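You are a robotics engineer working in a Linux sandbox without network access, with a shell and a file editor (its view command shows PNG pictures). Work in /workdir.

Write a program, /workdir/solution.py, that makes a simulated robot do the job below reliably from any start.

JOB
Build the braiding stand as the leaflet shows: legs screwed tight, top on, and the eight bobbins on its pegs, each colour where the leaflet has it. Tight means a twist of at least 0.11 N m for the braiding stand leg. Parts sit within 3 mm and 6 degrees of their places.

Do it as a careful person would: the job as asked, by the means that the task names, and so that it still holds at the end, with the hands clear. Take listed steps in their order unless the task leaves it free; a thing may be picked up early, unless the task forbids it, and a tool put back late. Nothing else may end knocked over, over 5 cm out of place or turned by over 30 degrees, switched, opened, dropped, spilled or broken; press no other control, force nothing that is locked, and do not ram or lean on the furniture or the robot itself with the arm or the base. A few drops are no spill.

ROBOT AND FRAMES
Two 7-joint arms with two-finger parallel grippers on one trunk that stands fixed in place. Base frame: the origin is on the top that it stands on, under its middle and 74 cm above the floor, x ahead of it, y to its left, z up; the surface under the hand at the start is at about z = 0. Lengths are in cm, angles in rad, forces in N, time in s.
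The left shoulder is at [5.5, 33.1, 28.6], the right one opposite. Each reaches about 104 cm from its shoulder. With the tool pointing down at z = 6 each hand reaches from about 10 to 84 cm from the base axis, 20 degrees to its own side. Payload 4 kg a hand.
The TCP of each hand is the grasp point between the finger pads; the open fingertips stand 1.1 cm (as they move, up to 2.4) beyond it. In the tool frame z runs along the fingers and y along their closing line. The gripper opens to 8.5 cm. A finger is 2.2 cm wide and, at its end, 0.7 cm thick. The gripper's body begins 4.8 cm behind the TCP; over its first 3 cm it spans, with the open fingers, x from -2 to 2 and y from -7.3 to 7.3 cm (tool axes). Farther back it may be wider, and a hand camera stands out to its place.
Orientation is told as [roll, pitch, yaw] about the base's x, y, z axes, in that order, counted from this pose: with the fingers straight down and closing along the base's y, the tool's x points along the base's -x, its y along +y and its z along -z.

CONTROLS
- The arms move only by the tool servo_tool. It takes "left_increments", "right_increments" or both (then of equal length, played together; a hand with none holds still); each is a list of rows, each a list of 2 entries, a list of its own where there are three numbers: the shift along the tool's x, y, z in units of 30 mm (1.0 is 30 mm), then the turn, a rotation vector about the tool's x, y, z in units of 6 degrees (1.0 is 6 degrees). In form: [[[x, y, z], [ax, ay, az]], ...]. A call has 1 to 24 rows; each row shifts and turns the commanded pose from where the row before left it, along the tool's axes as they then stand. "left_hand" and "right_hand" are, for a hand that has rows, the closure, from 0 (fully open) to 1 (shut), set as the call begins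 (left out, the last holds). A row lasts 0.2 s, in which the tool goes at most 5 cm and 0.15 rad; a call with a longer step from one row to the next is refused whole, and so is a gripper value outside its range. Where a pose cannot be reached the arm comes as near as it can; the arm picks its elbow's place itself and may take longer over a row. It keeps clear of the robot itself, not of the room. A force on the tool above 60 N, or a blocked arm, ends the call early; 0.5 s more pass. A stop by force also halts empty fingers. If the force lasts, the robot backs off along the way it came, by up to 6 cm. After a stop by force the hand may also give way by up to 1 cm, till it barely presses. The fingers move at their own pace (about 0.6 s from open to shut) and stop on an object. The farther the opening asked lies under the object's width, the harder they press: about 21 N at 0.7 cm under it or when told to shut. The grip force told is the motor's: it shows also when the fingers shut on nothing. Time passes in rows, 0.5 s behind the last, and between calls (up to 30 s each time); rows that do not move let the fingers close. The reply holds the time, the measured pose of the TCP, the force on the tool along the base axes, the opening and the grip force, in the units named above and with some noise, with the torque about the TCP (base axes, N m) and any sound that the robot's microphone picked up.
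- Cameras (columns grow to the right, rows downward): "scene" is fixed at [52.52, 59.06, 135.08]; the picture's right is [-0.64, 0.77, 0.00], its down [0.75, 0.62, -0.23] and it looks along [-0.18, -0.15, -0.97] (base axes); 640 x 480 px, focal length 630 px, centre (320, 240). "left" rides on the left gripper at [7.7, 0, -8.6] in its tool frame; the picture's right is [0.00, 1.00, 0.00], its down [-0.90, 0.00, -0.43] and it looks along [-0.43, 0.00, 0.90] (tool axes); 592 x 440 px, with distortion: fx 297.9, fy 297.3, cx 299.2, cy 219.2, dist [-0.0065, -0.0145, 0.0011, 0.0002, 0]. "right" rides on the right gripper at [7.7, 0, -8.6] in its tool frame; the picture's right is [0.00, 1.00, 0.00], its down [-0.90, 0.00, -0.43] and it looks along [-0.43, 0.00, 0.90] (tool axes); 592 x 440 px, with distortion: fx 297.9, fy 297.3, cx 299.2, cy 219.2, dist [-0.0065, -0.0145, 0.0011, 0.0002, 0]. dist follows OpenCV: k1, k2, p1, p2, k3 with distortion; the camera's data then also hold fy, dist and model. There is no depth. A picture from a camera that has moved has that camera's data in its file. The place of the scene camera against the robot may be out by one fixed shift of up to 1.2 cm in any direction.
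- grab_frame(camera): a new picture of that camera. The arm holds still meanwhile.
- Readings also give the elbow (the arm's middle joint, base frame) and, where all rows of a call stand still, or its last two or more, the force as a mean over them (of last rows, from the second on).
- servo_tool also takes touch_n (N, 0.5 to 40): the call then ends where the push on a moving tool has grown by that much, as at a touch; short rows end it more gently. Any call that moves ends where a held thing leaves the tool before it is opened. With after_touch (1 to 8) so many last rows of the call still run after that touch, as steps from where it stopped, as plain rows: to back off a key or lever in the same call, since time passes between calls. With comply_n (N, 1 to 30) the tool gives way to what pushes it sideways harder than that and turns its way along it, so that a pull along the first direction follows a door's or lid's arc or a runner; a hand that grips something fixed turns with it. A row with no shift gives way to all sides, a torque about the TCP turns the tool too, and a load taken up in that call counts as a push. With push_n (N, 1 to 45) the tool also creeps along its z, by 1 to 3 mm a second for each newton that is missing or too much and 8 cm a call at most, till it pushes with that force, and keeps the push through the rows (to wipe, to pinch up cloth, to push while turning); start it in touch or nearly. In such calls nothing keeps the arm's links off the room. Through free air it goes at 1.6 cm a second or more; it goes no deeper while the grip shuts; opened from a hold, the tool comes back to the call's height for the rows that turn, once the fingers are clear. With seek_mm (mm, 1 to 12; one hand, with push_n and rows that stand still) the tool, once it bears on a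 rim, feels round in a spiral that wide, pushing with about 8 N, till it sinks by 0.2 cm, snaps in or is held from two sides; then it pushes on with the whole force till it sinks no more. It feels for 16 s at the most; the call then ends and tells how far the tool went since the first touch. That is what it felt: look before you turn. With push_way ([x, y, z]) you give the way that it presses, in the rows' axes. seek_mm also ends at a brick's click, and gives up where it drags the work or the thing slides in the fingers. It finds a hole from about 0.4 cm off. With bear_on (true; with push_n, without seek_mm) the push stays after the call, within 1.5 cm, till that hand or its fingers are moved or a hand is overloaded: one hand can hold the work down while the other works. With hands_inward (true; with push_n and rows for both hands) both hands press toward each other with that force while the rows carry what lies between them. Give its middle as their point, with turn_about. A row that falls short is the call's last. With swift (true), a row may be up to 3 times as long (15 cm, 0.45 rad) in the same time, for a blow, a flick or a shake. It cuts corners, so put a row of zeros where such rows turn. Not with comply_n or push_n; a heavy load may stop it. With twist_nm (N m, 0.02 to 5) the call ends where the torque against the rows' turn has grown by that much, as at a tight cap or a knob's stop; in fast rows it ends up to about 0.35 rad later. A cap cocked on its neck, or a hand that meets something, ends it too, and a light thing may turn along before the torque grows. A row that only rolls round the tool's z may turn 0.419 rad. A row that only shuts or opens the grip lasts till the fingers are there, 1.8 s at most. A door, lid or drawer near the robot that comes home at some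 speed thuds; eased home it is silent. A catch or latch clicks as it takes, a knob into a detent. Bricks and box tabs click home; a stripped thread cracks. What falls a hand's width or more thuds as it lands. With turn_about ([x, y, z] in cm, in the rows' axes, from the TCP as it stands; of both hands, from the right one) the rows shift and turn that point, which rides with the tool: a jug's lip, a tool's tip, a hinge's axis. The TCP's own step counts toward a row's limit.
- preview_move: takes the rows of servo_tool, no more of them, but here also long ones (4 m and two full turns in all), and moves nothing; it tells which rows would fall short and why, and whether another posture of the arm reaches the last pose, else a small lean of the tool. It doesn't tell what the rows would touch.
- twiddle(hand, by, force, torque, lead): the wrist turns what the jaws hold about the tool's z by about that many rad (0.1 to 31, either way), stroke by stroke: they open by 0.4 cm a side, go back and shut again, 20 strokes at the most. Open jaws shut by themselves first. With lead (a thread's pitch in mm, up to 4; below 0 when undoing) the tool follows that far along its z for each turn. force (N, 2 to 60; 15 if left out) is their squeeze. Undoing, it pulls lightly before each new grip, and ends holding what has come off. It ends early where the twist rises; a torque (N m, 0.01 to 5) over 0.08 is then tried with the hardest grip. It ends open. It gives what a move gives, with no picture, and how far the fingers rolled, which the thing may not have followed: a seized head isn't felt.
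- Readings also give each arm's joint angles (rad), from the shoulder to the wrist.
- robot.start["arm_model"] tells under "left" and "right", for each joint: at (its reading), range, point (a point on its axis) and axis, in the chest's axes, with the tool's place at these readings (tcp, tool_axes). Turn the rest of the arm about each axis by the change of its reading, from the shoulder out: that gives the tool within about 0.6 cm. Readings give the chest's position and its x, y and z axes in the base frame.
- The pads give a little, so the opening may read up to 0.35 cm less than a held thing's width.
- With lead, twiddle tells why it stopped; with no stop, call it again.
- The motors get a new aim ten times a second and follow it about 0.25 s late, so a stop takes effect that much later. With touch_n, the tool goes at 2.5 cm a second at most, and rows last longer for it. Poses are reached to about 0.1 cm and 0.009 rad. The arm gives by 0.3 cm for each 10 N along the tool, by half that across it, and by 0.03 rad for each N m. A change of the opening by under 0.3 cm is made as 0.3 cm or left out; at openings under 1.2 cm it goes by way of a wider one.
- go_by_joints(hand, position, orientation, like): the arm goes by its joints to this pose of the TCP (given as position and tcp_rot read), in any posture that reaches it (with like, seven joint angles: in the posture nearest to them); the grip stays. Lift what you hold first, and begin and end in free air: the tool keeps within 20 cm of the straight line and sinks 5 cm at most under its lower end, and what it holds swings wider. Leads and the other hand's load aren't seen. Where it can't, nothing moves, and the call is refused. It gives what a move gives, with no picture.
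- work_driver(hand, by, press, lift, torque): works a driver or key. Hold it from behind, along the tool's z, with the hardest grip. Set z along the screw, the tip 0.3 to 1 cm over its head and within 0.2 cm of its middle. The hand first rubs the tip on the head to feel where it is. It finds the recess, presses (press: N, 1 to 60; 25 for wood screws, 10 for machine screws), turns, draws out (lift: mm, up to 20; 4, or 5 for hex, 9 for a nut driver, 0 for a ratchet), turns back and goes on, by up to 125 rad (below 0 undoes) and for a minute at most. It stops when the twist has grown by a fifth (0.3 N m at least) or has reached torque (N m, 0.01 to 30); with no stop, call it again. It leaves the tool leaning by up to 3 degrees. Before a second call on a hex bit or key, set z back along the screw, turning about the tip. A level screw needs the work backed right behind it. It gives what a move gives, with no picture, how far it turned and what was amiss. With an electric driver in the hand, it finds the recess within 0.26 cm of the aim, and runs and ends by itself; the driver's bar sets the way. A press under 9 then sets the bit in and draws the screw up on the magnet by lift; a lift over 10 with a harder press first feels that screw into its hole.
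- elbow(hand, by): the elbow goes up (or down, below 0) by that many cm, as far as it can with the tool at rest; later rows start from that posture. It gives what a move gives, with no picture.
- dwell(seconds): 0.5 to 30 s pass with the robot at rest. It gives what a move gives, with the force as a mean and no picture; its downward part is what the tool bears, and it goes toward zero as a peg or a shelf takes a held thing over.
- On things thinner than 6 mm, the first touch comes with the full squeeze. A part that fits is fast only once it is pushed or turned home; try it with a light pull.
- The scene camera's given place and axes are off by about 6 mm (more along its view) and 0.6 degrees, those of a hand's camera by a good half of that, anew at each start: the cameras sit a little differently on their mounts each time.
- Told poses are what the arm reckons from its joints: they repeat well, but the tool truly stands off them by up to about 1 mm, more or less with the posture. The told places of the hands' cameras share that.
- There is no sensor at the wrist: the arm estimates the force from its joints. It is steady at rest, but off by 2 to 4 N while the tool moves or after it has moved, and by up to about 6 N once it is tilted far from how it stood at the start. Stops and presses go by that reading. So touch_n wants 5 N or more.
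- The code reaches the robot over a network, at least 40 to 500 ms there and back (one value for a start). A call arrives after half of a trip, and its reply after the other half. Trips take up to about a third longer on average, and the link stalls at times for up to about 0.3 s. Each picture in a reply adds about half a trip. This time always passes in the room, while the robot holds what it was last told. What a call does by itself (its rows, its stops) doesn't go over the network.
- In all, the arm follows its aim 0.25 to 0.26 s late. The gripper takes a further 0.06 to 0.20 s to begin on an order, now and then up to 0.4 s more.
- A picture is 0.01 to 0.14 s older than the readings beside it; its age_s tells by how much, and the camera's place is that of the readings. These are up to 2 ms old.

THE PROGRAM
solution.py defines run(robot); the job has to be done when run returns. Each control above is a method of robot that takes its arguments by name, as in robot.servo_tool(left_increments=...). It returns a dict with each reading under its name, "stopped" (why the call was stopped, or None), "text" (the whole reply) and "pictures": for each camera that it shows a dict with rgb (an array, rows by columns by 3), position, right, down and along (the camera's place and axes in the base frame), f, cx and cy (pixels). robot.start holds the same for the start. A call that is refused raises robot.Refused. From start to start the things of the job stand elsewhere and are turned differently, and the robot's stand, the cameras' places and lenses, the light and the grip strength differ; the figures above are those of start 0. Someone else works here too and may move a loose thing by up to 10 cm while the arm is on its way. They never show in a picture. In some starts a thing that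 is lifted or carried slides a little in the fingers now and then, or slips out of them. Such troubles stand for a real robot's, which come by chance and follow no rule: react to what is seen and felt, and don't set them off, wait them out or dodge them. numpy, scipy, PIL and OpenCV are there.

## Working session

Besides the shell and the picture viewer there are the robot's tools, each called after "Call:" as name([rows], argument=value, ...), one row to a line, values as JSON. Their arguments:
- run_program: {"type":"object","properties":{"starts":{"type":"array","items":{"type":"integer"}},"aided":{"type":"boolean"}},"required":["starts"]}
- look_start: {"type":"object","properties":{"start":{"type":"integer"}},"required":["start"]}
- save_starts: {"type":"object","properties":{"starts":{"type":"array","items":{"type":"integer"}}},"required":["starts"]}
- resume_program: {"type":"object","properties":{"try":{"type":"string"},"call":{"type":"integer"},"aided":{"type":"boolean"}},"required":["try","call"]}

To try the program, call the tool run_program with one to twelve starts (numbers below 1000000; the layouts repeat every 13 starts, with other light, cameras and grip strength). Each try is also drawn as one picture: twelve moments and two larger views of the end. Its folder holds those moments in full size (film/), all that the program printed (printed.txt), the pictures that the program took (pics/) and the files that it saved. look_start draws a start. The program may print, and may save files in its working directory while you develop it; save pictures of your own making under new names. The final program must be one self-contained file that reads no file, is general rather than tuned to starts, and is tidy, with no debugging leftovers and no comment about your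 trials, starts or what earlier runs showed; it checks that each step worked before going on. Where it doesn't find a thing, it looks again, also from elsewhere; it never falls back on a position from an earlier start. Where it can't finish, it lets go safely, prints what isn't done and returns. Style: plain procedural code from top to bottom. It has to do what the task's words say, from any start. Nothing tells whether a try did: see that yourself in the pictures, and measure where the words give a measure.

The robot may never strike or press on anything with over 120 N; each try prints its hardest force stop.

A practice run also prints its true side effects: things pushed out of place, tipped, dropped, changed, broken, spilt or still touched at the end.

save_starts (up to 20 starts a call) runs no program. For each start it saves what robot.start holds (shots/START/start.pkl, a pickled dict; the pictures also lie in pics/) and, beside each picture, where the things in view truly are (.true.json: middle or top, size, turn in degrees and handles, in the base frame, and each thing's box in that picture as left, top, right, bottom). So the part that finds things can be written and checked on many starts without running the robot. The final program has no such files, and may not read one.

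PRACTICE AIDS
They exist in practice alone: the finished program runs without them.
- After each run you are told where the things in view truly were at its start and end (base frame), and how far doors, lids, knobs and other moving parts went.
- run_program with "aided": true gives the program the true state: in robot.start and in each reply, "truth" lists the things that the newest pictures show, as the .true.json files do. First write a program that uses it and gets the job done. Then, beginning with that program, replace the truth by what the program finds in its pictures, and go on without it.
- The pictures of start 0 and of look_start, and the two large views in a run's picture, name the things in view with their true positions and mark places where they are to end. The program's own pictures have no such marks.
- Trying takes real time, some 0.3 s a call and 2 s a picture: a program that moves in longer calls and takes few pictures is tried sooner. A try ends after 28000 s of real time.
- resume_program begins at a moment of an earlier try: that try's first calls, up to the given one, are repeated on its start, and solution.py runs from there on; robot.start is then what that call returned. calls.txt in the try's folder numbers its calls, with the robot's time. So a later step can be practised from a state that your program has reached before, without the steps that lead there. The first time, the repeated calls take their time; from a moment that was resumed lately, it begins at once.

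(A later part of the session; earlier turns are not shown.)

Call:
run_program(starts=[2000,2001,2002,2003,2004,2005,2006,2007,2008,2009,2010,2011], aided=false)

```text
start 2000: the program ran to its end; ended at 868 s after 369 calls; force stops 0; side effects: none; picture: runs/029_start2000/film.png
truly, at the start (base frame, cm): braiding stand foot middle [27.9, 28.1, 2.3], turned 89.0 degrees; braiding stand top middle [32.0, -0.5, 0.8], turned 98.0 degrees; braiding bobbin middle [25.6, 56.7, 2.1], turned 79.0 degrees; braiding bobbin middle [37.3, 47.7, 2.1], turned 119.0 degrees; braiding bobbin middle [32.0, 55.4, 2.1], turned 159.0 degrees; braiding bobbin middle [38.5, 54.2, 2.1], turned -121.0 degrees; braiding bobbin middle [24.3, 50.2, 2.1], turned -41.0 degrees; braiding bobbin middle [30.8, 48.9, 2.1], turned -1.0 degrees; braiding stand leg middle [16.4, 1.7, 11.1], turned 98.0 degrees; braiding stand leg middle [10.1, 0.7, 11.1], turned 98.0 degrees; braiding stand leg middle [15.5, 8.0, 11.1], turned 98.0 degrees; braiding stand leg middle [9.2, 7.1, 11.1], turned 98.0 degrees; bobbin tray middle [28.2, 52.8, 0.7], turned 79.0 degrees; stand leg rack middle [12.8, 4.4, 2.2], turned 98.0 degrees
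truly, at the end (base frame, cm): braiding stand foot middle [30.5, 26.9, 2.3], turned 87.0 degrees; braiding stand top middle [30.5, 26.9, 21.0], turned 177.0 degrees; braiding bobbin middle [27.4, 35.6, 3.9], turned 8.0 degrees; braiding bobbin middle [22.2, 30.9, 3.9], turned -177.0 degrees; braiding bobbin middle [21.8, 23.8, 3.9], turned 103.0 degrees; braiding bobbin middle [33.6, 18.2, 3.9], turned -169.0 degrees; braiding bobbin middle [26.5, 18.6, 3.9], turned -168.0 degrees; braiding bobbin middle [38.8, 23.0, 3.9], turned -105.0 degrees; braiding bobbin middle [39.2, 30.0, 3.9], turned -34.0 degrees; braiding stand leg middle [27.0, 30.8, 11.4], turned 175.0 degrees; braiding stand leg middle [34.0, 23.1, 11.4], turned 163.0 degrees; braiding stand leg middle [34.4, 30.4, 11.4], turned 177.0 degrees; braiding stand leg middle [26.6, 23.4, 11.4], turned 133.0 degrees; bobbin tray middle [28.2, 52.8, 0.7], turned 79.0 degrees; swift arm middle [38.5, -40.5, 1.0], turned 87.0 degrees; swift knob middle [23.0, -35.5, 1.0], turned 90.0 degrees
The braiding stand is built.

start 2001: the program ran to its end; ended at 875 s after 383 calls; force stops 0; side effects: none; picture: runs/029_start2001/film.png
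truly, at the start (base frame, cm): braiding stand foot middle [24.5, 38.0, 2.3], turned 90.0 degrees; braiding stand top middle [31.4, 12.6, 0.8], turned 108.0 degrees; braiding bobbin middle [14.6, 62.3, 2.1], turned 90.0 degrees; braiding bobbin middle [27.8, 55.7, 2.1], turned 130.0 degrees; braiding bobbin middle [21.2, 62.3, 2.1], turned 170.0 degrees; braiding bobbin middle [8.0, 55.8, 2.1], turned -150.0 degrees; braiding bobbin middle [27.8, 62.3, 2.1], turned -110.0 degrees; braiding bobbin middle [8.0, 62.4, 2.1], turned -70.0 degrees; braiding bobbin middle [14.6, 55.7, 2.1], turned -30.0 degrees; braiding bobbin middle [21.2, 55.7, 2.1], turned 10.0 degrees; braiding stand leg middle [12.6, 10.8, 11.1], turned 74.0 degrees; braiding stand leg middle [6.4, 12.5, 11.1], turned 74.0 degrees; braiding stand leg middle [14.3, 16.9, 11.1], turned 74.0 degrees; braiding stand leg middle [8.2, 18.7, 11.1], turned 74.0 degrees; bobbin tray middle [17.9, 59.0, 0.7], turned 90.0 degrees
truly, at the end (base frame, cm): braiding stand foot middle [27.7, 39.3, 2.3], turned 87.0 degrees; braiding stand top middle [27.6, 39.3, 21.0], turned 177.0 degrees; braiding bobbin middle [31.6, 47.7, 3.9], turned 45.0 degrees; braiding bobbin middle [24.5, 47.9, 3.9], turned 146.0 degrees; braiding bobbin middle [19.4, 43.2, 3.9], turned 122.0 degrees; braiding bobbin middle [30.8, 30.6, 3.9], turned -142.0 degrees; braiding bobbin middle [36.0, 35.4, 3.9], turned -86.0 degrees; braiding bobbin middle [36.3, 42.5, 3.9], turned -22.0 degrees; braiding stand leg middle [24.2, 43.1, 11.4], turned -158.0 degrees; braiding stand leg middle [23.8, 35.8, 11.4], turned 176.0 degrees; braiding stand leg middle [31.5, 42.8, 11.4], turned -173.0 degrees; braiding stand leg middle [31.2, 35.5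, 11.4], turned -163.0 degrees; bobbin tray middle [17.9, 59.0, 0.7], turned 90.0 degrees; swift arm middle [38.5, -30.5, 1.0], turned 87.0 degrees; swift knob middle [23.0, -25.5, 1.0], turned 90.0 degrees
The braiding stand is built.

start 2002: the program ran to its end; ended at 864 s after 366 calls; force stops 0; side effects: none; picture: runs/029_start2002/film.png
truly, at the start (base frame, cm): braiding stand foot middle [24.5, 38.0, 2.3], turned 90.0 degrees; braiding stand top middle [30.7, 10.9, 0.8], turned 98.0 degrees; braiding bobbin middle [16.7, 64.6, 2.1], turned 102.0 degrees; braiding bobbin middle [31.0, 61.1, 2.1], turned 142.0 degrees; braiding bobbin middle [23.1, 66.1, 2.1], turned -178.0 degrees; braiding bobbin middle [11.6, 56.8, 2.1], turned -138.0 degrees; braiding bobbin middle [29.5, 67.5, 2.1], turned -98.0 degrees; braiding bobbin middle [10.2, 63.2, 2.1], turned -58.0 degrees; braiding bobbin middle [18.1, 58.2, 2.1], turned -18.0 degrees; braiding bobbin middle [24.5, 59.6, 2.1], turned 22.0 degrees; braiding stand leg middle [13.9, 15.0, 11.1], turned 111.0 degrees; braiding stand leg middle [7.9, 12.7, 11.1], turned 111.0 degrees; braiding stand leg middle [11.5, 21.0, 11.1], turned 111.0 degrees; braiding stand leg middle [5.6, 18.7, 11.1], turned 111.0 degrees; bobbin tray middle [20.6, 62.1, 0.7], turned 102.0 degrees; stand leg rack middle [9.7, 16.9, 2.2], turned 111.0 degrees
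truly, at the end (base frame, cm): braiding stand foot middle [27.4, 39.2, 2.3], turned 90.0 degrees; braiding stand top middle [27.4, 39.2, 21.0], turned 179.0 degrees; braiding bobbin middle [30.9, 47.8, 3.9], turned 51.0 degrees; braiding bobbin middle [23.9, 47.8, 3.9], turned 150.0 degrees; braiding bobbin middle [18.9, 35.8, 3.9], turned -170.0 degrees; braiding bobbin middle [18.9, 42.8, 3.9], turned -134.0 degrees; braiding bobbin middle [23.8, 30.8, 3.9], turned -122.0 degrees; braiding bobbin middle [30.8, 30.7, 3.9], turned -129.0 degrees; braiding bobbin middle [35.9, 42.7, 3.9], turned -69.0 degrees; braiding bobbin middle [35.9, 35.7, 3.9], turned -21.0 degrees; braiding stand leg middle [23.7, 43.0, 11.4], turned -157.0 degrees; braiding stand leg middle [31.1, 42.9, 11.4], turned -119.0 degrees; braiding stand leg middle [23.7, 35.6, 11.4], turned -168.0 degrees; braiding stand leg middle [31.0, 35.5, 11.4], turned -120.0 degrees; bobbin tray middle [20.6, 62.1, 0.7], turned 102.0 degrees; swift arm middle [38.5, -30.5, 1.0], turned 87.0 degrees
The braiding stand is built.

start 2003: the program ran to its end; ended at 865 s after 366 calls; force stops 0; side effects: none; picture: runs/029_start2003/film.png
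truly, at the start (base frame, cm): braiding stand foot middle [24.5, 38.0, 2.3], turned 90.0 degrees; braiding stand top middle [32.3, 10.6, 0.8], turned 106.0 degrees; braiding bobbin middle [26.3, 64.7, 2.1], turned 83.0 degrees; braiding bobbin middle [38.6, 56.7, 2.1], turned 123.0 degrees; braiding bobbin middle [32.8, 64.0, 2.1], turned 163.0 degrees; braiding bobbin middle [18.9, 59.0, 2.1], turned -157.0 degrees; braiding bobbin middle [39.4, 63.2, 2.1], turned -117.0 degrees; braiding bobbin middle [19.7, 65.5, 2.1], turned -77.0 degrees; braiding bobbin middle [25.5, 58.2, 2.1], turned -37.0 degrees; braiding bobbin middle [32.0, 57.4, 2.1], turned 3.0 degrees; braiding stand leg middle [15.7, 12.0, 11.1], turned 102.0 degrees; braiding stand leg middle [9.4, 10.7, 11.1], turned 102.0 degrees; braiding stand leg middle [14.3, 18.3, 11.1], turned 102.0 degrees; braiding stand leg middle [8.1, 16.9, 11.1], turned 102.0 degrees; bobbin tray middle [29.2, 61.1, 0.7], turned 83.0 degrees; stand leg rack middle [11.9, 14.5, 2.2], turned 102.0 degrees
truly, at the end (base frame, cm): braiding stand foot middle [26.8, 39.0, 2.3], turned 81.0 degrees; braiding stand top middle [26.9, 38.9, 21.0], turned 171.0 degrees; braiding bobbin middle [24.7, 47.9, 3.9], turned 44.0 degrees; braiding bobbin middle [31.6, 46.8, 3.9], turned 76.0 degrees; braiding bobbin middle [17.9, 36.9, 3.9], turned 179.0 degrees; braiding bobbin middle [19.0, 43.8, 3.9], turned 156.0 degrees; braiding bobbin middle [22.0, 31.1, 3.9], turned -124.0 degrees; braiding bobbin middle [29.0, 30.0, 3.9], turned -125.0 degrees; braiding bobbin middle [35.8, 41.1, 3.9], turned -73.0 degrees; braiding bobbin middle [34.6, 34.1, 3.9], turned -20.0 degrees; braiding stand leg middle [23.8, 43.2, 11.4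], turned -154.0 degrees; braiding stand leg middle [31.0, 42.0, 11.4], turned -131.0 degrees; braiding stand leg middle [22.6, 35.9, 11.4], turned -165.0 degrees; braiding stand leg middle [29.9, 34.7, 11.4], turned -142.0 degrees; bobbin tray middle [29.1, 61.1, 0.7], turned 83.0 degrees; swift arm middle [38.5, -30.5, 1.0], turned 87.0 degrees
The braiding stand is built.

start 2004: the program ran to its end; ended at 910 s after 412 calls; force stops 0; side effects: none; picture: runs/029_start2004/film.png
truly, at the start (base frame, cm): braiding stand foot middle [28.1, 34.4, 2.3], turned 91.0 degrees; braiding stand top middle [32.5, 9.5, 0.8], turned 116.0 degrees; braiding bobbin middle [21.1, 59.6, 2.1], turned 89.0 degrees; braiding bobbin middle [34.2, 52.8, 2.1], turned 129.0 degrees; braiding bobbin middle [27.7, 59.5, 2.1], turned 169.0 degrees; braiding bobbin middle [34.3, 59.4, 2.1], turned -111.0 degrees; braiding bobbin middle [21.0, 53.0, 2.1], turned -31.0 degrees; braiding bobbin middle [27.6, 52.9, 2.1], turned 9.0 degrees; braiding stand leg middle [15.8, 9.1, 11.1], turned 104.0 degrees; braiding stand leg middle [9.6, 7.5, 11.1], turned 104.0 degrees; braiding stand leg middle [14.2, 15.3, 11.1], turned 104.0 degrees; braiding stand leg middle [8.0, 13.7, 11.1], turned 104.0 degrees; bobbin tray middle [24.3, 56.2, 0.7], turned 89.0 degrees; stand leg rack middle [11.9, 11.4, 2.2], turned 104.0 degrees
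truly, at the end (base frame, cm): braiding stand foot middle [29.6, 35.0, 2.3], turned 91.0 degrees; braiding stand top middle [29.7, 35.0, 21.0], turned -179.0 degrees; braiding bobbin middle [26.0, 43.5, 3.9], turned -164.0 degrees; braiding bobbin middle [21.1, 38.5, 3.9], turned -167.0 degrees; braiding bobbin middle [21.2, 31.4, 3.9], turned 129.0 degrees; braiding bobbin middle [33.3, 26.5, 3.9], turned -150.0 degrees; braiding bobbin middle [26.2, 26.5, 3.9], turned -147.0 degrees; braiding bobbin middle [38.2, 31.6, 3.9], turned -69.0 degrees; braiding bobbin middle [38.1, 38.6, 3.9], turned -24.0 degrees; braiding stand leg middle [25.9, 38.7, 11.4], turned -164.0 degrees; braiding stand leg middle [33.3, 31.4, 11.4], turned 149.0 degrees; braiding stand leg middle [33.3, 38.7, 11.4], turned -168.0 degrees; braiding stand leg middle [26.0, 31.3, 11.4], turned 157.0 degrees; bobbin tray middle [24.3, 56.2, 0.7], turned 89.0 degrees; swift arm middle [38.5, -35.5, 1.0], turned 87.0 degrees; swift knob middle [23.0, -30.5, 1.0], turned 90.0 degrees
Trouble in mount_bobbin: the arm stopped on its way: stopped in row 7 (left hand): the held thing left the tool; the commanded pose is now the measured one
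The braiding stand is built.

start 2005: the program ran to its end; ended at 858 s after 365 calls; force stops 0; side effects: none; picture: runs/029_start2005/film.png
truly, at the start (base frame, cm): braiding stand foot middle [26.5, 38.5, 2.3], turned 91.0 degrees; braiding stand top middle [30.4, 9.3, 0.8], turned 128.0 degrees; braiding bobbin middle [23.3, 64.4, 2.1], turned 92.0 degrees; braiding bobbin middle [36.7, 58.3, 2.1], turned 132.0 degrees; braiding bobbin middle [29.8, 64.7, 2.1], turned 172.0 degrees; braiding bobbin middle [16.9, 57.6, 2.1], turned -148.0 degrees; braiding bobbin middle [36.4, 64.9, 2.1], turned -108.0 degrees; braiding bobbin middle [16.7, 64.2, 2.1], turned -68.0 degrees; braiding bobbin middle [23.5, 57.8, 2.1], turned -28.0 degrees; braiding bobbin middle [30.1, 58.1, 2.1], turned 12.0 degrees; braiding stand leg middle [11.4, 14.1, 11.1], turned 95.0 degrees; braiding stand leg middle [5.0, 13.6, 11.1], turned 95.0 degrees; braiding stand leg middle [10.9, 20.5, 11.1], turned 95.0 degrees; braiding stand leg middle [4.5, 20.0, 11.1], turned 95.0 degrees; bobbin tray middle [26.7, 61.3, 0.7], turned 92.0 degrees
truly, at the end (base frame, cm): braiding stand foot middle [27.6, 38.8, 2.3], turned 85.0 degrees; braiding stand top middle [27.6, 38.8, 21.0], turned 176.0 degrees; braiding bobbin middle [24.8, 47.5, 3.9], turned 40.0 degrees; braiding bobbin middle [31.8, 47.0, 3.9], turned 131.0 degrees; braiding bobbin middle [18.8, 36.0, 3.9], turned -172.0 degrees; braiding bobbin middle [19.4, 43.0, 3.9], turned 168.0 degrees; braiding bobbin middle [23.5, 30.6, 3.9], turned -120.0 degrees; braiding bobbin middle [30.5, 30.0, 3.9], turned -128.0 degrees; braiding bobbin middle [36.3, 41.6, 3.9], turned -72.0 degrees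; braiding bobbin middle [35.8, 34.6, 3.9], turned -16.0 degrees; braiding stand leg middle [24.2, 42.7, 11.4], turned -154.0 degrees; braiding stand leg middle [31.6, 42.2, 11.4], turned -155.0 degrees; braiding stand leg middle [23.7, 35.4, 11.4], turned -170.0 degrees; braiding stand leg middle [31.0, 34.8, 11.4], turned -152.0 degrees; bobbin tray middle [26.7, 61.3, 0.7], turned 92.0 degrees; swift arm middle [38.5, -30.5, 1.0], turned 87.0 degrees
The braiding stand is built.

start 2006: the program ran to its end; ended at 880 s after 363 calls; force stops 0; side effects: none; picture: runs/029_start2006/film.png
truly, at the start (base frame, cm): braiding stand foot middle [24.6, 39.4, 2.3], turned 90.0 degrees; braiding stand top middle [30.8, 10.3, 0.8], turned 111.0 degrees; braiding bobbin middle [20.2, 65.5, 2.1], turned 93.0 degrees; braiding bobbin middle [33.7, 59.6, 2.1], turned 133.0 degrees; braiding bobbin middle [26.8, 65.9, 2.1], turned 173.0 degrees; braiding bobbin middle [13.9, 58.6, 2.1], turned -147.0 degrees; braiding bobbin middle [33.4, 66.2, 2.1], turned -107.0 degrees; braiding bobbin middle [13.6, 65.2, 2.1], turned -67.0 degrees; braiding bobbin middle [20.5, 59.0, 2.1], turned -27.0 degrees; braiding bobbin middle [27.1, 59.3, 2.1], turned 13.0 degrees; braiding stand leg middle [16.2, 10.9, 11.1], turned 92.0 degrees; braiding stand leg middle [9.8, 10.7, 11.1], turned 92.0 degrees; braiding stand leg middle [16.0, 17.3, 11.1], turned 92.0 degrees; braiding stand leg middle [9.6, 17.1, 11.1], turned 92.0 degrees; bobbin tray middle [23.7, 62.4, 0.7], turned 93.0 degrees; stand leg rack middle [12.9, 14.0, 2.2], turned 92.0 degrees
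truly, at the end (base frame, cm): braiding stand foot middle [26.0, 40.1, 2.3], turned 89.0 degrees; braiding stand top middle [26.0, 40.1, 21.0], turned 179.0 degrees; braiding bobbin middle [22.7, 48.7, 3.9], turned 40.0 degrees; braiding bobbin middle [29.7, 48.5, 3.9], turned 137.0 degrees; braiding bobbin middle [17.6, 43.8, 3.9], turned -143.0 degrees; braiding bobbin middle [22.3, 31.7, 3.9], turned -119.0 degrees; braiding bobbin middle [29.4, 31.5, 3.9], turned -127.0 degrees; braiding bobbin middle [34.6, 43.4, 3.9], turned -67.0 degrees; braiding bobbin middle [34.4, 36.4, 3.9], turned -19.0 degrees; braiding stand leg middle [22.4, 43.8, 11.4], turned -144.0 degrees; braiding stand leg middle [22.3, 36.5, 11.4], turned -148.0 degrees; braiding stand leg middle [29.8, 43.7, 11.4], turned -161.0 degrees; braiding stand leg middle [29.6, 36.3, 11.4], turned -155.0 degrees; bobbin tray middle [23.7, 62.4, 0.7], turned 93.0 degrees; swift arm middle [38.5, -30.5, 1.0], turned 87.0 degrees; swift knob middle [23.0, -25.5, 1.0], turned 90.0 degrees
The braiding stand is built.

start 2007: the program ran to its end; ended at 946 s after 439 calls; force stops 0; side effects: none; picture: runs/029_start2007/film.png
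truly, at the start (base frame, cm): braiding stand foot middle [24.1, 33.2, 2.3], turned 89.0 degrees; braiding stand top middle [34.4, 7.4, 0.8], turned 109.0 degrees; braiding bobbin middle [13.8, 60.6, 2.1], turned 81.0 degrees; braiding bobbin middle [25.7, 51.9, 2.1], turned 121.0 degrees; braiding bobbin middle [20.3, 59.5, 2.1], turned 161.0 degrees; braiding bobbin middle [6.2, 55.1, 2.1], turned -159.0 degrees; braiding bobbin middle [26.8, 58.5, 2.1], turned -119.0 degrees; braiding bobbin middle [7.3, 61.7, 2.1], turned -79.0 degrees; braiding bobbin middle [12.7, 54.1, 2.1], turned -39.0 degrees; braiding bobbin middle [19.2, 53.0, 2.1], turned 1.0 degrees; braiding stand leg middle [16.2, 7.7, 11.1], turned 84.0 degrees; braiding stand leg middle [9.9, 8.4, 11.1], turned 84.0 degrees; braiding stand leg middle [16.9, 14.1, 11.1], turned 84.0 degrees; braiding stand leg middle [10.5, 14.7, 11.1], turned 84.0 degrees; stand leg rack middle [13.4, 11.2, 2.2], turned 84.0 degrees; bobbin tray middle [16.5, 56.8, 0.7], turned 81.0 degrees
truly, at the end (base frame, cm): braiding stand foot middle [27.2, 32.0, 2.3], turned 88.0 degrees; braiding stand top middle [27.2, 32.0, 21.0], turned 178.0 degrees; braiding bobbin middle [31.0, 40.3, 3.9], turned 31.0 degrees; braiding bobbin middle [23.9, 40.6, 3.9], turned 113.0 degrees; braiding bobbin middle [18.8, 35.8, 3.9], turned -48.0 degrees; braiding bobbin middle [30.4, 23.4, 3.9], turned 178.0 degrees; braiding bobbin middle [35.6, 28.2, 3.9], turned -95.0 degrees; braiding bobbin middle [35.8, 35.2, 3.9], turned -47.0 degrees; braiding stand leg middle [31.0, 35.5, 11.4], turned -174.0 degrees; braiding stand leg middle [23.4, 28.4, 11.4], turned 177.0 degrees; braiding stand leg middle [23.6, 35.8, 11.4],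 turned -180.0 degrees; braiding stand leg middle [30.7, 28.2, 11.4], turned -177.0 degrees; bobbin tray middle [16.5, 56.8, 0.7], turned 81.0 degrees; swift arm middle [38.5, -35.5, 1.0], turned 87.0 degrees; swift knob middle [23.0, -30.5, 1.0], turned 90.0 degrees
Trouble in mount_bobbin: the bobbin did not come up with the hand
The braiding stand is built.

start 2008: the program ran to its end; ended at 871 s after 368 calls; force stops 0; side effects: none; picture: runs/029_start2008/film.png
truly, at the start (base frame, cm): braiding stand foot middle [27.2, 38.4, 2.3], turned 93.0 degrees; braiding stand top middle [31.8, 13.6, 0.8], turned 109.0 degrees; braiding bobbin middle [16.6, 64.7, 2.1], turned 96.0 degrees; braiding bobbin middle [30.4, 59.4, 2.1], turned 136.0 degrees; braiding bobbin middle [23.2, 65.3, 2.1], turned 176.0 degrees; braiding bobbin middle [10.7, 57.4, 2.1], turned -144.0 degrees; braiding bobbin middle [29.8, 66.0, 2.1], turned -104.0 degrees; braiding bobbin middle [10.1, 64.0, 2.1], turned -64.0 degrees; braiding bobbin middle [17.3, 58.1, 2.1], turned -24.0 degrees; braiding bobbin middle [23.9, 58.8, 2.1], turned 16.0 degrees; braiding stand leg middle [14.4, 12.0, 11.1], turned 75.0 degrees; braiding stand leg middle [8.2, 13.6, 11.1], turned 75.0 degrees; braiding stand leg middle [16.0, 18.1, 11.1], turned 75.0 degrees; braiding stand leg middle [9.9, 19.8, 11.1], turned 75.0 degrees; braiding stand leaflet middle [-11.1, 50.5, 13.3], turned 91.0 degrees; bobbin tray middle [20.3, 61.7, 0.7], turned 96.0 degrees
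truly, at the end (base frame, cm): braiding stand foot middle [29.6, 36.7, 2.3], turned 86.0 degrees; braiding stand top middle [29.6, 36.7, 21.0], turned 176.0 degrees; braiding bobbin middle [33.7, 44.9, 3.9], turned 44.0 degrees; braiding bobbin middle [26.7, 45.4, 3.9], turned 136.0 degrees; braiding bobbin middle [21.4, 40.7, 3.9], turned 119.0 degrees; braiding bobbin middle [20.9, 33.7, 3.9], turned 128.0 degrees; braiding bobbin middle [32.6, 28.0, 3.9], turned -148.0 degrees; braiding bobbin middle [25.5, 28.4, 3.9], turned -133.0 degrees; braiding bobbin middle [38.3, 39.6, 3.9], turned -76.0 degrees; braiding bobbin middle [37.9, 32.6, 3.9], turned -32.0 degrees; braiding stand leg middle [26.2, 40.6, 11.4], turned -175.0 degrees; braiding stand leg middle [25.7, 33.2, 11.4], turned -170.0 degrees; braiding stand leg middle [33.5, 40.1, 11.4], turned 174.0 degrees; braiding stand leg middle [33.0, 32.8, 11.4], turned 172.0 degrees; bobbin tray middle [20.3, 61.7, 0.7], turned 96.0 degrees; swift arm middle [38.5, -30.5, 1.0], turned 87.0 degrees
The braiding stand is built.

start 2009: the program ran to its end; ended at 881 s after 390 calls; force stops 0; side effects: none; picture: runs/029_start2009/film.png
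truly, at the start (base frame, cm): braiding stand foot middle [24.5, 38.0, 2.3], turned 90.0 degrees; braiding stand top middle [31.1, 10.7, 0.8], turned 112.0 degrees; braiding bobbin middle [19.2, 64.9, 2.1], turned 103.0 degrees; braiding bobbin middle [33.5, 61.3, 2.1], turned 143.0 degrees; braiding bobbin middle [25.7, 66.3, 2.1], turned -177.0 degrees; braiding bobbin middle [14.2, 57.0, 2.1], turned -137.0 degrees; braiding bobbin middle [32.1, 67.7, 2.1], turned -97.0 degrees; braiding bobbin middle [12.8, 63.4, 2.1], turned -57.0 degrees; braiding bobbin middle [20.7, 58.4, 2.1], turned -17.0 degrees; braiding bobbin middle [27.1, 59.9, 2.1], turned 23.0 degrees; braiding stand leg middle [15.1, 11.9, 11.1], turned 108.0 degrees; braiding stand leg middle [9.0, 9.9, 11.1], turned 108.0 degrees; braiding stand leg middle [13.1, 18.0, 11.1], turned 108.0 degrees; braiding stand leg middle [7.0, 16.0, 11.1], turned 108.0 degrees; bobbin tray middle [23.2, 62.4, 0.7], turned 103.0 degrees; stand leg rack middle [11.0, 14.0, 2.2], turned 108.0 degrees
truly, at the end (base frame, cm): braiding stand foot middle [26.9, 39.1, 2.3], turned 78.0 degrees; braiding stand top middle [26.9, 39.0, 21.0], turned 168.0 degrees; braiding bobbin middle [25.1, 48.1, 3.9], turned 43.0 degrees; braiding bobbin middle [32.1, 46.7, 3.9], turned 130.0 degrees; braiding bobbin middle [17.9, 37.3, 3.9], turned -177.0 degrees; braiding bobbin middle [19.3, 44.2, 3.9], turned -146.0 degrees; braiding bobbin middle [21.7, 31.5, 3.9], turned -120.0 degrees; braiding bobbin middle [28.6, 30.0, 3.9], turned -121.0 degrees; braiding bobbin middle [36.0, 40.8, 3.9], turned -67.0 degrees; braiding bobbin middle [34.5, 33.9, 3.9], turned -13.0 degrees; braiding stand leg middle [24.0, 43.4,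 11.4], turned -163.0 degrees; braiding stand leg middle [31.3, 41.9, 11.4], turned -132.0 degrees; braiding stand leg middle [29.8, 34.7, 11.4], turned -159.0 degrees; braiding stand leg middle [22.6, 36.2, 11.4], turned -126.0 degrees; bobbin tray middle [23.2, 62.4, 0.7], turned 103.0 degrees; swift arm middle [38.5, -30.5, 1.0], turned 87.0 degrees
The braiding stand is built.

start 2010: the program ran to its end; ended at 844 s after 370 calls; force stops 0; side effects: none; picture: runs/029_start2010/film.png
truly, at the start (base frame, cm): braiding stand foot middle [24.5, 38.0, 2.3], turned 90.0 degrees; braiding stand top middle [32.4, 11.3, 0.8], turned 104.0 degrees; braiding bobbin middle [16.8, 64.6, 2.1], turned 82.0 degrees; braiding bobbin middle [28.9, 56.3, 2.1], turned 122.0 degrees; braiding bobbin middle [23.3, 63.7, 2.1], turned 162.0 degrees; braiding bobbin middle [9.3, 59.0, 2.1], turned -158.0 degrees; braiding bobbin middle [29.8, 62.8, 2.1], turned -118.0 degrees; braiding bobbin middle [10.2, 65.6, 2.1], turned -78.0 degrees; braiding bobbin middle [15.8, 58.1, 2.1], turned -38.0 degrees; braiding bobbin middle [22.4, 57.2, 2.1], turned 2.0 degrees; braiding stand leg middle [13.7, 13.8, 11.1], turned 89.0 degrees; braiding stand leg middle [7.3, 14.0, 11.1], turned 88.0 degrees; braiding stand leg middle [13.8, 20.2, 11.1], turned 88.0 degrees; braiding stand leg middle [7.4, 20.4, 11.1], turned 88.0 degrees; bobbin tray middle [19.6, 60.9, 0.7], turned 82.0 degrees; stand leg rack middle [10.6, 17.1, 2.2], turned 88.0 degrees
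truly, at the end (base frame, cm): braiding stand foot middle [27.3, 39.0, 2.3], turned 88.0 degrees; braiding stand top middle [27.3, 39.1, 21.0], turned 178.0 degrees; braiding bobbin middle [24.0, 47.6, 3.9], turned 38.0 degrees; braiding bobbin middle [31.1, 47.4, 3.9], turned 78.0 degrees; braiding bobbin middle [18.9, 42.8, 3.9], turned 114.0 degrees; braiding bobbin middle [18.6, 35.8, 3.9], turned 121.0 degrees; braiding bobbin middle [23.5, 30.7, 3.9], turned -146.0 degrees; braiding bobbin middle [30.5, 30.5, 3.9], turned -150.0 degrees; braiding bobbin middle [35.9, 42.3, 3.9], turned -90.0 degrees; braiding bobbin middle [35.7, 35.3, 3.9], turned -42.0 degrees; braiding stand leg middle [23.7, 42.8, 11.4], turned -152.0 degrees; braiding stand leg middle [23.5, 35.5, 11.4], turned -147.0 degrees; braiding stand leg middle [31.1, 42.6, 11.4], turned -162.0 degrees; braiding stand leg middle [30.8, 35.3, 11.4], turned -162.0 degrees; bobbin tray middle [19.6, 60.9, 0.7], turned 82.0 degrees; swift arm middle [38.5, -30.5, 1.0], turned 87.0 degrees
The braiding stand is built.

start 2011: the program ran to its end; ended at 856 s after 384 calls; force stops 0; side effects: none; picture: runs/029_start2011/film.png
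truly, at the start (base frame, cm): braiding stand foot middle [24.5, 38.0, 2.3], turned 90.0 degrees; braiding stand top middle [33.9, 14.2, 0.8], turned 113.0 degrees; braiding bobbin middle [18.8, 63.8, 2.1], turned 85.0 degrees; braiding bobbin middle [31.4, 56.1, 2.1], turned 125.0 degrees; braiding bobbin middle [25.4, 63.2, 2.1], turned 165.0 degrees; braiding bobbin middle [11.6, 57.8, 2.1], turned -155.0 degrees; braiding bobbin middle [32.0, 62.6, 2.1], turned -115.0 degrees; braiding bobbin middle [12.2, 64.4, 2.1], turned -75.0 degrees; braiding bobbin middle [18.2, 57.2, 2.1], turned -35.0 degrees; braiding bobbin middle [24.8, 56.7, 2.1], turned 5.0 degrees; braiding stand leg middle [17.8, 11.0, 11.1], turned 82.0 degrees; braiding stand leg middle [11.5, 11.9, 11.1], turned 82.0 degrees; braiding stand leg middle [18.7, 17.4, 11.1], turned 82.0 degrees; braiding stand leg middle [12.3, 18.2, 11.1], turned 82.0 degrees; bobbin tray middle [21.8, 60.2, 0.7], turned 85.0 degrees; stand leg rack middle [15.1, 14.6, 2.2], turned 82.0 degrees
truly, at the end (base frame, cm): braiding stand foot middle [27.2, 39.3, 2.3], turned 87.0 degrees; braiding stand top middle [27.2, 39.3, 21.0], turned 177.0 degrees; braiding bobbin middle [24.1, 47.9, 3.9], turned 41.0 degrees; braiding bobbin middle [31.1, 47.6, 3.9], turned 133.0 degrees; braiding bobbin middle [18.5, 36.2, 3.9], turned -164.0 degrees; braiding bobbin middle [18.8, 43.2, 3.9], turned 173.0 degrees; braiding bobbin middle [30.3, 30.6, 3.9], turned -135.0 degrees; braiding bobbin middle [35.5, 35.4, 3.9], turned -87.0 degrees; braiding bobbin middle [35.9, 42.4, 3.9], turned -27.0 degrees; braiding stand leg middle [31.0, 42.8, 11.4], turned -166.0 degrees; braiding stand leg middle [23.3, 35.8, 11.4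], turned -153.0 degrees; braiding stand leg middle [23.7, 43.1, 11.4], turned -170.0 degrees; braiding stand leg middle [30.7, 35.4, 11.4], turned -171.0 degrees; bobbin tray middle [21.8, 60.2, 0.7], turned 85.0 degrees; swift arm middle [38.5, -30.5, 1.0], turned 87.0 degrees; swift knob middle [23.0, -25.5, 1.0], turned 90.0 degrees
Trouble in mount_top: the top is not where it was
The braiding stand is built.
```

```bash
cd /workdir && python dev/ends.py 029 && cat dev/ends.py && sed -n 860,1200p solution.py
```

```text
import sys,glob,cv2,numpy as np
run=sys.argv[1]; A=[];B=[]
for d in sorted(glob.glob('/workdir/runs/%s_start*'%run)):
    f=sorted(glob.glob(d+'/film/*.png'))[-1]; im=cv2.imread(f); h,w=im.shape[:2]
    c=cv2.resize(im[int(.3*h):int(.75*h),int(.36*w):int(.74*w)],(320,284),interpolation=cv2.INTER_CUBIC); cv2.putText(c,d[-3:],(4,16),0,0.6,(0,0,255),2); A.append(c)
    p=sorted(glob.glob(d+'/pics/*_left.png'))[-1]; c=cv2.resize(cv2.imread(p),(400,297)); cv2.putText(c,d[-3:],(4,16),0,0.6,(0,0,255),2); B.append(c)
for L,n in ((A,'a'),(B,'b')):
    while len(L)%4: L.append(L[0]*0)
    cv2.imwrite('/workdir/v/ends_%s.png'%n,np.vstack([np.hstack(L[i:i+4]) for i in range(0,len(L),4)]))
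    wood, sight = share(views, "wood", TABLE[::2, ::2, None] + np.arange(7, 20, 3)[:, None] * UP, posts[:3])
    solid = ((wood * sight).sum(2) > 0.85 * sight.sum(2)) & (sight.sum(2) > 3.5)
    solid = (cv2.resize(solid.astype(np.uint8), TABLE.shape[1::-1]) > 0) & bare(posts[:4])
    score = np.zeros(solid.shape)
    if solid.any():
        score[solid] = match(views, LEG.shape, TABLE[solid] + RACK_SHOULDER * UP, UPRIGHT, posts, 1.5)
    guesses = [place + RACK_SHOULDER * UP for place in peaks(score, 0.1, 2.5, 8)]
    if job.rack:
        guesses += [seat + THREAD * UP for k, seat in enumerate(seats(job, LEG)) if ("leg", k) not in job.built]
    for _ in range(lacking(job, LEG, "wood")):
        legs = [fit_thing(job, views, leg, patch(guess, 0.4, 0.12), UPRIGHT, obstacles(job)) for guess in guesses]
        known = [thing.place for thing in job.loose + built_in(job)]
        legs = [leg for leg in legs if leg.found > 0.25 and abs(leg.place[2] - SEAT) < 0.9
                and all(np.linalg.norm(leg.place - place) > 2 for place in known)]
        best = max(legs, key=lambda leg: leg.found * min(leg.sight, 100), default=None)
        if best is None or best.found < 0.42:
            break
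        book(job, best)
        guesses = [leg.place for leg in legs if np.linalg.norm(leg.place - best.place) > 2]


def find_stray_leg(job, views, floor, leans, sides):
    """Look for a leg that rests on this floor and leans by about these angles. Its stud is darker than its tenon."""
    leg, posts = SimpleNamespace(part=LEG, colour="pale wood"), obstacles(job)
    height = floor + 1.2 + 10 * np.cos(np.radians(np.mean(leans)))
    wood = share(views, leg.colour, TABLE + height * UP, posts)[0] * bare(posts[posts[:, 4] > height + 0.5])
    places = peaks(band(wood, 0, 0.8), 0.55, 1.4, 60)
    if not places:
        return
    poses = resting_poses(LEG, np.vstack([patch(place, 0.6, 0.55) for place in places]), [floor], leans, sides)
    leg = supposing(fit_thing(job, views, leg, *poses, posts, 3, 2.5), colour="wood")
    light, sight = share(views, "light", leg.place + np.outer([0.7, -LEG_BODY - 0.7], leg.axes[:, 2]), posts)
    tenon, stud = np.where(sight > 0.5, light, 0.9)
    if tenon < stud and leg.axes[2, 2] < 0.5:
        leg.place, leg.axes = leg.place - LEG_BODY * leg.axes[:, 2], leg.axes * [1, -1, -1]
    book_best(job, [leg], 0.48)


def find_bobbins(job, views, colour, leans, step, least):
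    """Look for bobbins on the tray, the table or the foot that lean by about these angles."""
    bobbin, posts = SimpleNamespace(part=BOBBIN, colour=colour), obstacles(job)
    known = [(*middle(thing)[:2], 3, 0, 0) for thing in job.loose + built_in(job) if thing.part is BOBBIN]
    score = band(share(views, colour, TABLE + 2.8 * UP, posts)[0], 0, 1.8) * bare([*posts[:3], *known])
    fits = []
    for centre in peaks(score, 0.15, 3.2, 4):
        if sum(seen.found > 0.55 for seen in fits) < lacking(job, BOBBIN, colour):
            in_tray = not job.tray or np.linalg.norm((job.tray - centre)[:, :2], axis=1).min() < 5.3
            poses = resting_poses(BOBBIN, patch(centre, 1.6, step), (TRAY_FLOOR * in_tray, FOOT_H), leans, 16)
            plainest = best_views(views, centre + 2 * UP, posts)
            fits.append(fit_thing(job, plainest, bobbin, *poses, posts, len(leans), 1.6))
    book_best(job, fits, least)


def take_stock(job, views):
    """Find all that is still needed in these views; give the name of what is missing, or None."""
    groups = [views] if job.mount.any() else [[view] for view in views]
    foot = next(filter(None, (find_foot(job, group) for group in groups)), None)
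    if foot is None:
        return "foot"
    job.foot = foot
    if not job.mount.any():
        calibrate(job, views)
    job.loose = []
    if lacking(job, LEG, "wood"):
        find_standing_legs(job, views)
    racked = [leg.place for leg in loose(job, LEG) if leg.place[2] < RACK_SHOULDER + 1]
    if len(racked) == 4 or not job.rack:
        job.rack = racked
    find_top(job, views)
    for leans, step, least in (([0], 0.3, 0.52), ([0, 22, 70, 90], 0.4, 0.4)):
        for colour in INKS:
            if lacking(job, BOBBIN, colour):
                find_bobbins(job, views, colour, leans, step, least)
    for floor, leans, sides in ((0, (78, 84, 90), 72), (FOOT_H, (84, 90), 72), (0, (5, 10, 16, 24), 16)):
        if lacking(job, LEG, "wood"):
            find_stray_leg(job, views, floor, leans, sides)
    kinds = [(LEG, "wood"), *((BOBBIN, colour) for colour in INKS), (TOP, "wood")]
    return next((part.name for part, colour in kinds if lacking(job, part, colour)), None)


def fit_load(job, view):
    """Measure how the held part lies in the fingers."""
    thing = load(job)
    side = heading(stance_now(job)[3])
    slides = np.array([out * side + up * UP for out in np.arange(-1.2, 1.3, 0.1) for up in np.arange(-2, 0.7, 0.2)])
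    scores = match([view], thing.part.shape, thing.place + slides, thing.axes, [], 1.5)
    start = thing.place + slides[(scores - 0.03 * np.linalg.norm(slides, axis=1)).argmax()]
    seen = fit(job, [view], thing.part.shape, start, thing.axes, thing.part.play, [], (10, 6, 3, 2))
    if seen.found < (0.33 if thing.part is LEG else 0.45):
        raise Trouble(f"the {thing.part.name} is not in the fingers as it was")
    job.held = in_hand(job, supposing(thing, place=seen.place, axes=seen.axes))


def read_plan(view):
    """The colour of each peg, from the leaflet's round picture of the stand from above; None if it is not plain."""
    printed = cv2.morphologyEx(view.colours["wood"].astype(np.uint8), cv2.MORPH_OPEN, np.ones((3, 3)))
    contours = cv2.findContours(printed, cv2.RETR_EXTERNAL, cv2.CHAIN_APPROX_NONE)[0]
    for rim in [cv2.convexHull(contour)[:, 0] for contour in contours if len(contour) > 130]:
        if len(rim) < 12:
            continue
        centre, sizes, angle = cv2.fitEllipse(rim)
        squeeze = turn(np.radians(angle) * UP)[:2, :2] * np.array(sizes) / 2
        radii = np.linalg.norm(np.linalg.solve(squeeze, (rim - centre).T), axis=0)
        if radii.std() > 0.03 or min(sizes) < 0.6 * max(sizes):
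            continue
        right = np.linalg.solve(squeeze, view.axes[1, :2])
        angles = np.arctan2(right[1], right[0]) + np.pi / 2 - (np.arange(120).reshape(8, 15, 1) + 0.5) * np.pi / 60
        ring = np.linspace(0.66, 0.9, 8)[:, None] * heading(angles)[..., :2]
        tones = sample(view.tone, centre + ring @ squeeze.T).reshape(8, -1, 3)
        tints = (tones - np.median(tones, axis=(0, 1))).mean(1)
        tints -= tints.mean(1, keepdims=True)
        likeness = tints @ np.array(list(INKS.values())).T / np.linalg.norm(tints, axis=1, keepdims=True)
        plan = [list(INKS)[k] for k in likeness.argmax(1)]
        if likeness.max(1).min() > 0.7 and all(plan.count(name) == 2 for name in INKS):
            return plan
    return None


# ---------------------------------------------------------------- getting ready

def outward(job, place):
    return bearing_of(place - job.shoulder)


def park_right_hand(job):
    place, axes = tool_pose(job, "right")
    for goal in ([*place[:2], max(place[2], 36)], [35, -30, 42]):
        if not glide(job, np.array(goal, float), axes, step=4, hand="right"):
            raise Trouble("the right hand cannot get out of the way")


def survey(job, aside=0.0):
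    """Look over the table from above, and from more places if something is missing."""
    views = []
    for degrees, away, height in LOOKOUTS:
        bearing = np.radians(degrees) + aside
        travel(job, np.array([*(job.shoulder + away * heading(bearing))[:2], height, bearing, 0]))
        if not views:
            set_opening(job, FULL_OPENING)
        views.append(look(job))
        if len(views) in (4, 6, 8):
            missing = take_stock(job, views)
            if missing is None:
                return views
    raise Trouble("cannot find a " + missing)


def get_bearings(job):
    """Find all parts, then put the camera right with close views of the foot."""
    views = survey(job)
    job.tray = [bobbin.place for bobbin in loose(job, BOBBIN)]
    for side, tilt, back in ((-1.2, 0.0, 14), (0, 0.35, 15), (1.2, 0.0, 14)):
        stances = stances_at(job.foot.place + FOOT_H * UP, outward(job, job.foot.place) + side, tilt, (-3, 0, back))
        if room_at(job, stances, FULL_OPENING, 0, False)[0] > 0.3:
            travel(job, stances[0])
            views.append(look(job))
    calibrate(job, views)


def read_leaflet(job):
    for stance in READING_STANCES:
        travel(job, np.array(stance))
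        plan = read_plan(look(job))
        if plan:
            job.plan = plan
            return
    raise Trouble("the leaflet cannot be read")


def roomy_place(job):
    """Where the foot should stand, a little farther from the arm if need be, for the hand to get at its rear pegs."""
    others = [thing for thing in job.loose if thing.part is not LEG]

    def worth(way):
        then = supposing(job, foot=supposing(job.foot, place=job.foot.place + way), loose=others,
                         built={("leg", hole) for hole in HOLE_ORDER})
        room = min(peg_room(then, peg_stances(then, peg, BOBBIN_TILTS[1:5])).max() for peg in (3, 4))
        apart = [[np.linalg.norm((thing.place - foot.place)[:2]) for thing in others] for foot in (job.foot, then.foot)]
        wanted = [FOOT_R + (8.3 if thing.part is TOP else 5) for thing in others]
        crowding = (np.minimum(wanted, apart[0]) - apart[1]).max(initial=0)
        return min(room, 0.6) - 0.03 * np.linalg.norm(way) - 0.2 * crowding

    ways = [length * job.foot.axes @ heading(side) for length in (0, 2, 3.5) for side in (np.pi / 8, -np.pi / 8)]
    return job.foot.place + max(ways, key=worth)


def draw_foot(job, goal):
    """Slide the foot to this place by the peg that points there."""
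    way = goal - job.foot.place
    if np.linalg.norm(way) < 1:
        return
    peg = (seats(job, BOBBIN) @ way).argmax()
    set_opening(job, 3)
    travel(job, np.array([*seats(job, BOBBIN)[peg, :2], PEG_TOP + 4.7, bearing_of(way), 0]))
    see_foot(job)
    reach(job, np.array([*seats(job, BOBBIN)[peg, :2], PEG_TOP + 0.7, bearing_of(way), 0]))
    set_opening(job, 0)
    shift(job, way, step=0.6, rest=1)
    set_opening(job, 3)
    shift(job, 6 * UP, step=2.5)
    job.foot.place = goal - 0.4 * way / np.linalg.norm(way)
    see_foot(job, 0.2)


# ---------------------------------------------------------------- picking and placing

def see_foot(job, turns=0.07):
    """Measure the foot anew from where the hand is, and the load too."""
    view = look(job)
    if job.held:
        fit_load(job, view)
    foot = fit_foot(job, [view], job.foot, turns, 10, 0.3)
    job.foot = foot or find_foot(job, [view]) or job.foot
    if foot is None:
        raise Trouble("the foot is not where it was")
    return view


def reach(job, stance):
    """Go the last, short way to a grip; a fingertip may come to rest on the tray's rim just before."""
    place, axes = pose_of(stance)
    if glide(job, place, axes, step=1.3, touch_n=14):
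        settle(job, place, axes, within=0.08)
    elif np.linalg.norm(tool_pose(job)[0] - place) > 0.8:
        raise Trouble("something is in the way of the fingers")


def holding(job):
    return job.held is not None and job.reading["left_opening"] > job.held.part.width - 0.5


def grips_across(thing, point, tilts, offset):
    """The stances that grip a round thing across at this point, so that it is upright at one of these tilts."""
    axis = thing.axes[:, 2]
    stances = stances_at(point, ALL_ROUND if stands(thing) else bearing_of(axis) + np.array([0, np.pi]), tilts)
    stances[:, 4] += np.arctan2(heading(stances[:, 3]) @ axis, axis[2]) * (not stands(thing))
    stances[:, :3] -= axes_of(stances) @ offset
    return stances


def upright_tilt(job):
    """The tilt of the tool at which its load is upright."""
    return np.arctan2(-job.held.axes[0, 2], -job.held.axes[2, 2])


def take(job, thing, stance, flipped):
    """Grip a loose thing at this stance, put right by a close look, and lift it."""
    part, rest = thing.part, without(job, thing)
    set_opening(job, part.opening)
    travel(job, raised(stance, part.lift), flipped)
    seen = fit_thing(job, [look(job)], thing, patch(thing.place, 0.8, 0.12), thing.axes, obstacles(rest))
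    if seen.found < 0.36:
        raise Trouble(f"the {part.name} is not where it was")
    change = seen.axes @ thing.axes.T
    place = seen.place + change @ (stance[:3] - thing.place)
    stance = np.array([*place, stance[3] + turn_between(UPRIGHT, change)[2], stance[4]])
    settle(job, *pose_of(raised(stance, part.lift)), within=0.2)
    reach(job, stance)
    job.loose = rest.loose
    set_opening(job, part.width - 0.8)
    if abs(job.reading["left_opening"] - part.width) > 0.5:
        raise Trouble(f"the fingers did not close on the {part.name}")
    job.held = supposing(in_hand(job, seen), home=seen, home_stance=stance, home_flipped=flipped)
    if not (shift(job, part.lift * UP) and holding(job)):
        raise Trouble(f"the {part.name} did not come up with the hand")


def release(job, opening, lift):
    job.held = None
    set_opening(job, opening)
    shift(job, lift * UP, step=1.3)


def put_back(job):
    """Set the load down: a bobbin on the tray and a leg across the top if that can be, else where it came from."""
    part = job.held.part
    score, stance, flipped = tray_stance(job) if part is BOBBIN else lay_stance(job) if part is LEG else NO_CHOICE
    if score < HOPELESS:
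        stance = stances_at(job.held.home.place, *job.held.home_stance[3:], job.held.place)[0]
        flipped = job.held.home_flipped
    travel(job, raised(stance, part.lift), flipped)
    for miss in range(7):
        settle(job, *pose_of(raised(stance + [*(0.2 * bool(miss) * heading(miss)), 0, 0], part.lift)), within=0.1)
        shift(job, -(part.lift + 0.6) * UP, step=0.5, touch_n=9)
        if tool_pose(job)[0][2] < stance[2] + 1.6:
            break
    release(job, part.opening, part.lift)


def line_up(job, spot):
    """Measure foot and load anew, and bring the load's lower end upright to this spot in the foot's frame."""
    see_foot(job)
    thing = load(job)
    fix = np.cross(thing.axes[:, 2], UP) * (0.5 if thing.part is BOBBIN else 1)
    if thing.part is TOP:
        fix = fix + wrap(bearing_of(job.foot.axes[:, 0]) - bearing_of(thing.axes[:, 0]), np.pi / 2) * UP
    end, axes = job.held.place + thing.part.low * job.held.axes[:, 2], turn(fix) @ tool_pose(job)[1]
    settle(job, job.foot.place + job.foot.axes @ spot - axes @ end, axes, [end], within=0.04)


def insert(job, seat, mouth, depth, enough, force):
    """Lower the load onto its seat, by `depth` from the height of the `mouth`; `enough` of that shows that it is in."""
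    part = job.held.part
    spot = part.seats[seat] * [1, 1, 0] + mouth * UP
    line_up(job, spot + 0.7 * UP)
    for miss in range(6):
        line_up(job, spot + 0.5 * UP + 0.12 * (miss > 1) * heading(1.7 * miss))
        shift(job, -(depth + 0.7) * UP, step=0.4, touch_n=force)
        if not holding(job):
            raise Trouble(f"the {part.name} slipped out")
        sunk = mouth - load(job).place[2] - part.low
        if sunk > enough:
            return
        shift(job, (sunk + 0.8) * UP, step=0.6)
    raise Trouble(f"the {part.name} does not go in")


def check_seat(job, part, seat, colour, turns=0.07):
    """Look whether a part that was let go sits where it belongs, and note it as built in if it does."""
    job.built.discard((part.name, seat))
    then = supposing(job, built=job.built | {(part.name, seat)})
    view = see_foot(then, turns)
    job.foot = then.foot
    place, posts = seats(job, part)[seat], obstacles(job)
    seen = fit(job, [view], part.shape, place, job.foot.axes, part.sitting, posts, (8, 4, 3, 2))
    shown = tint([view], supposing(seen, part=part, colour=colour), seen.place[None], seen.axes[None], posts)[0]
    if seen.found < 0.3 or shown < 0.35 or np.linalg.norm(seen.place - place) > part.within:
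        raise Trouble(f"the {part.name} does not sit where it belongs")
    job.built = then.built


# ---------------------------------------------------------------- the legs

def leg_grip(job, leg):
    """The best grip on a leg just under its shoulder; a fallen one is taken aslant from that end, else anywhere."""
    axis = leg.axes[:, 2]
    neck = leg.place - LEG_GRIP * axis
    if stands(leg):
        stances = grips_across(leg, neck, np.radians([0, 5, 10, 15, 20]), (0, 0, 0))
        roll = joints_for(job, stances, False)[0][:, 6]
        return choose(without(job, leg), stances, LEG, 0.03 * neck[0] - 0.2 * abs(roll) - 1.5 * stances[:, 4], 9)
```

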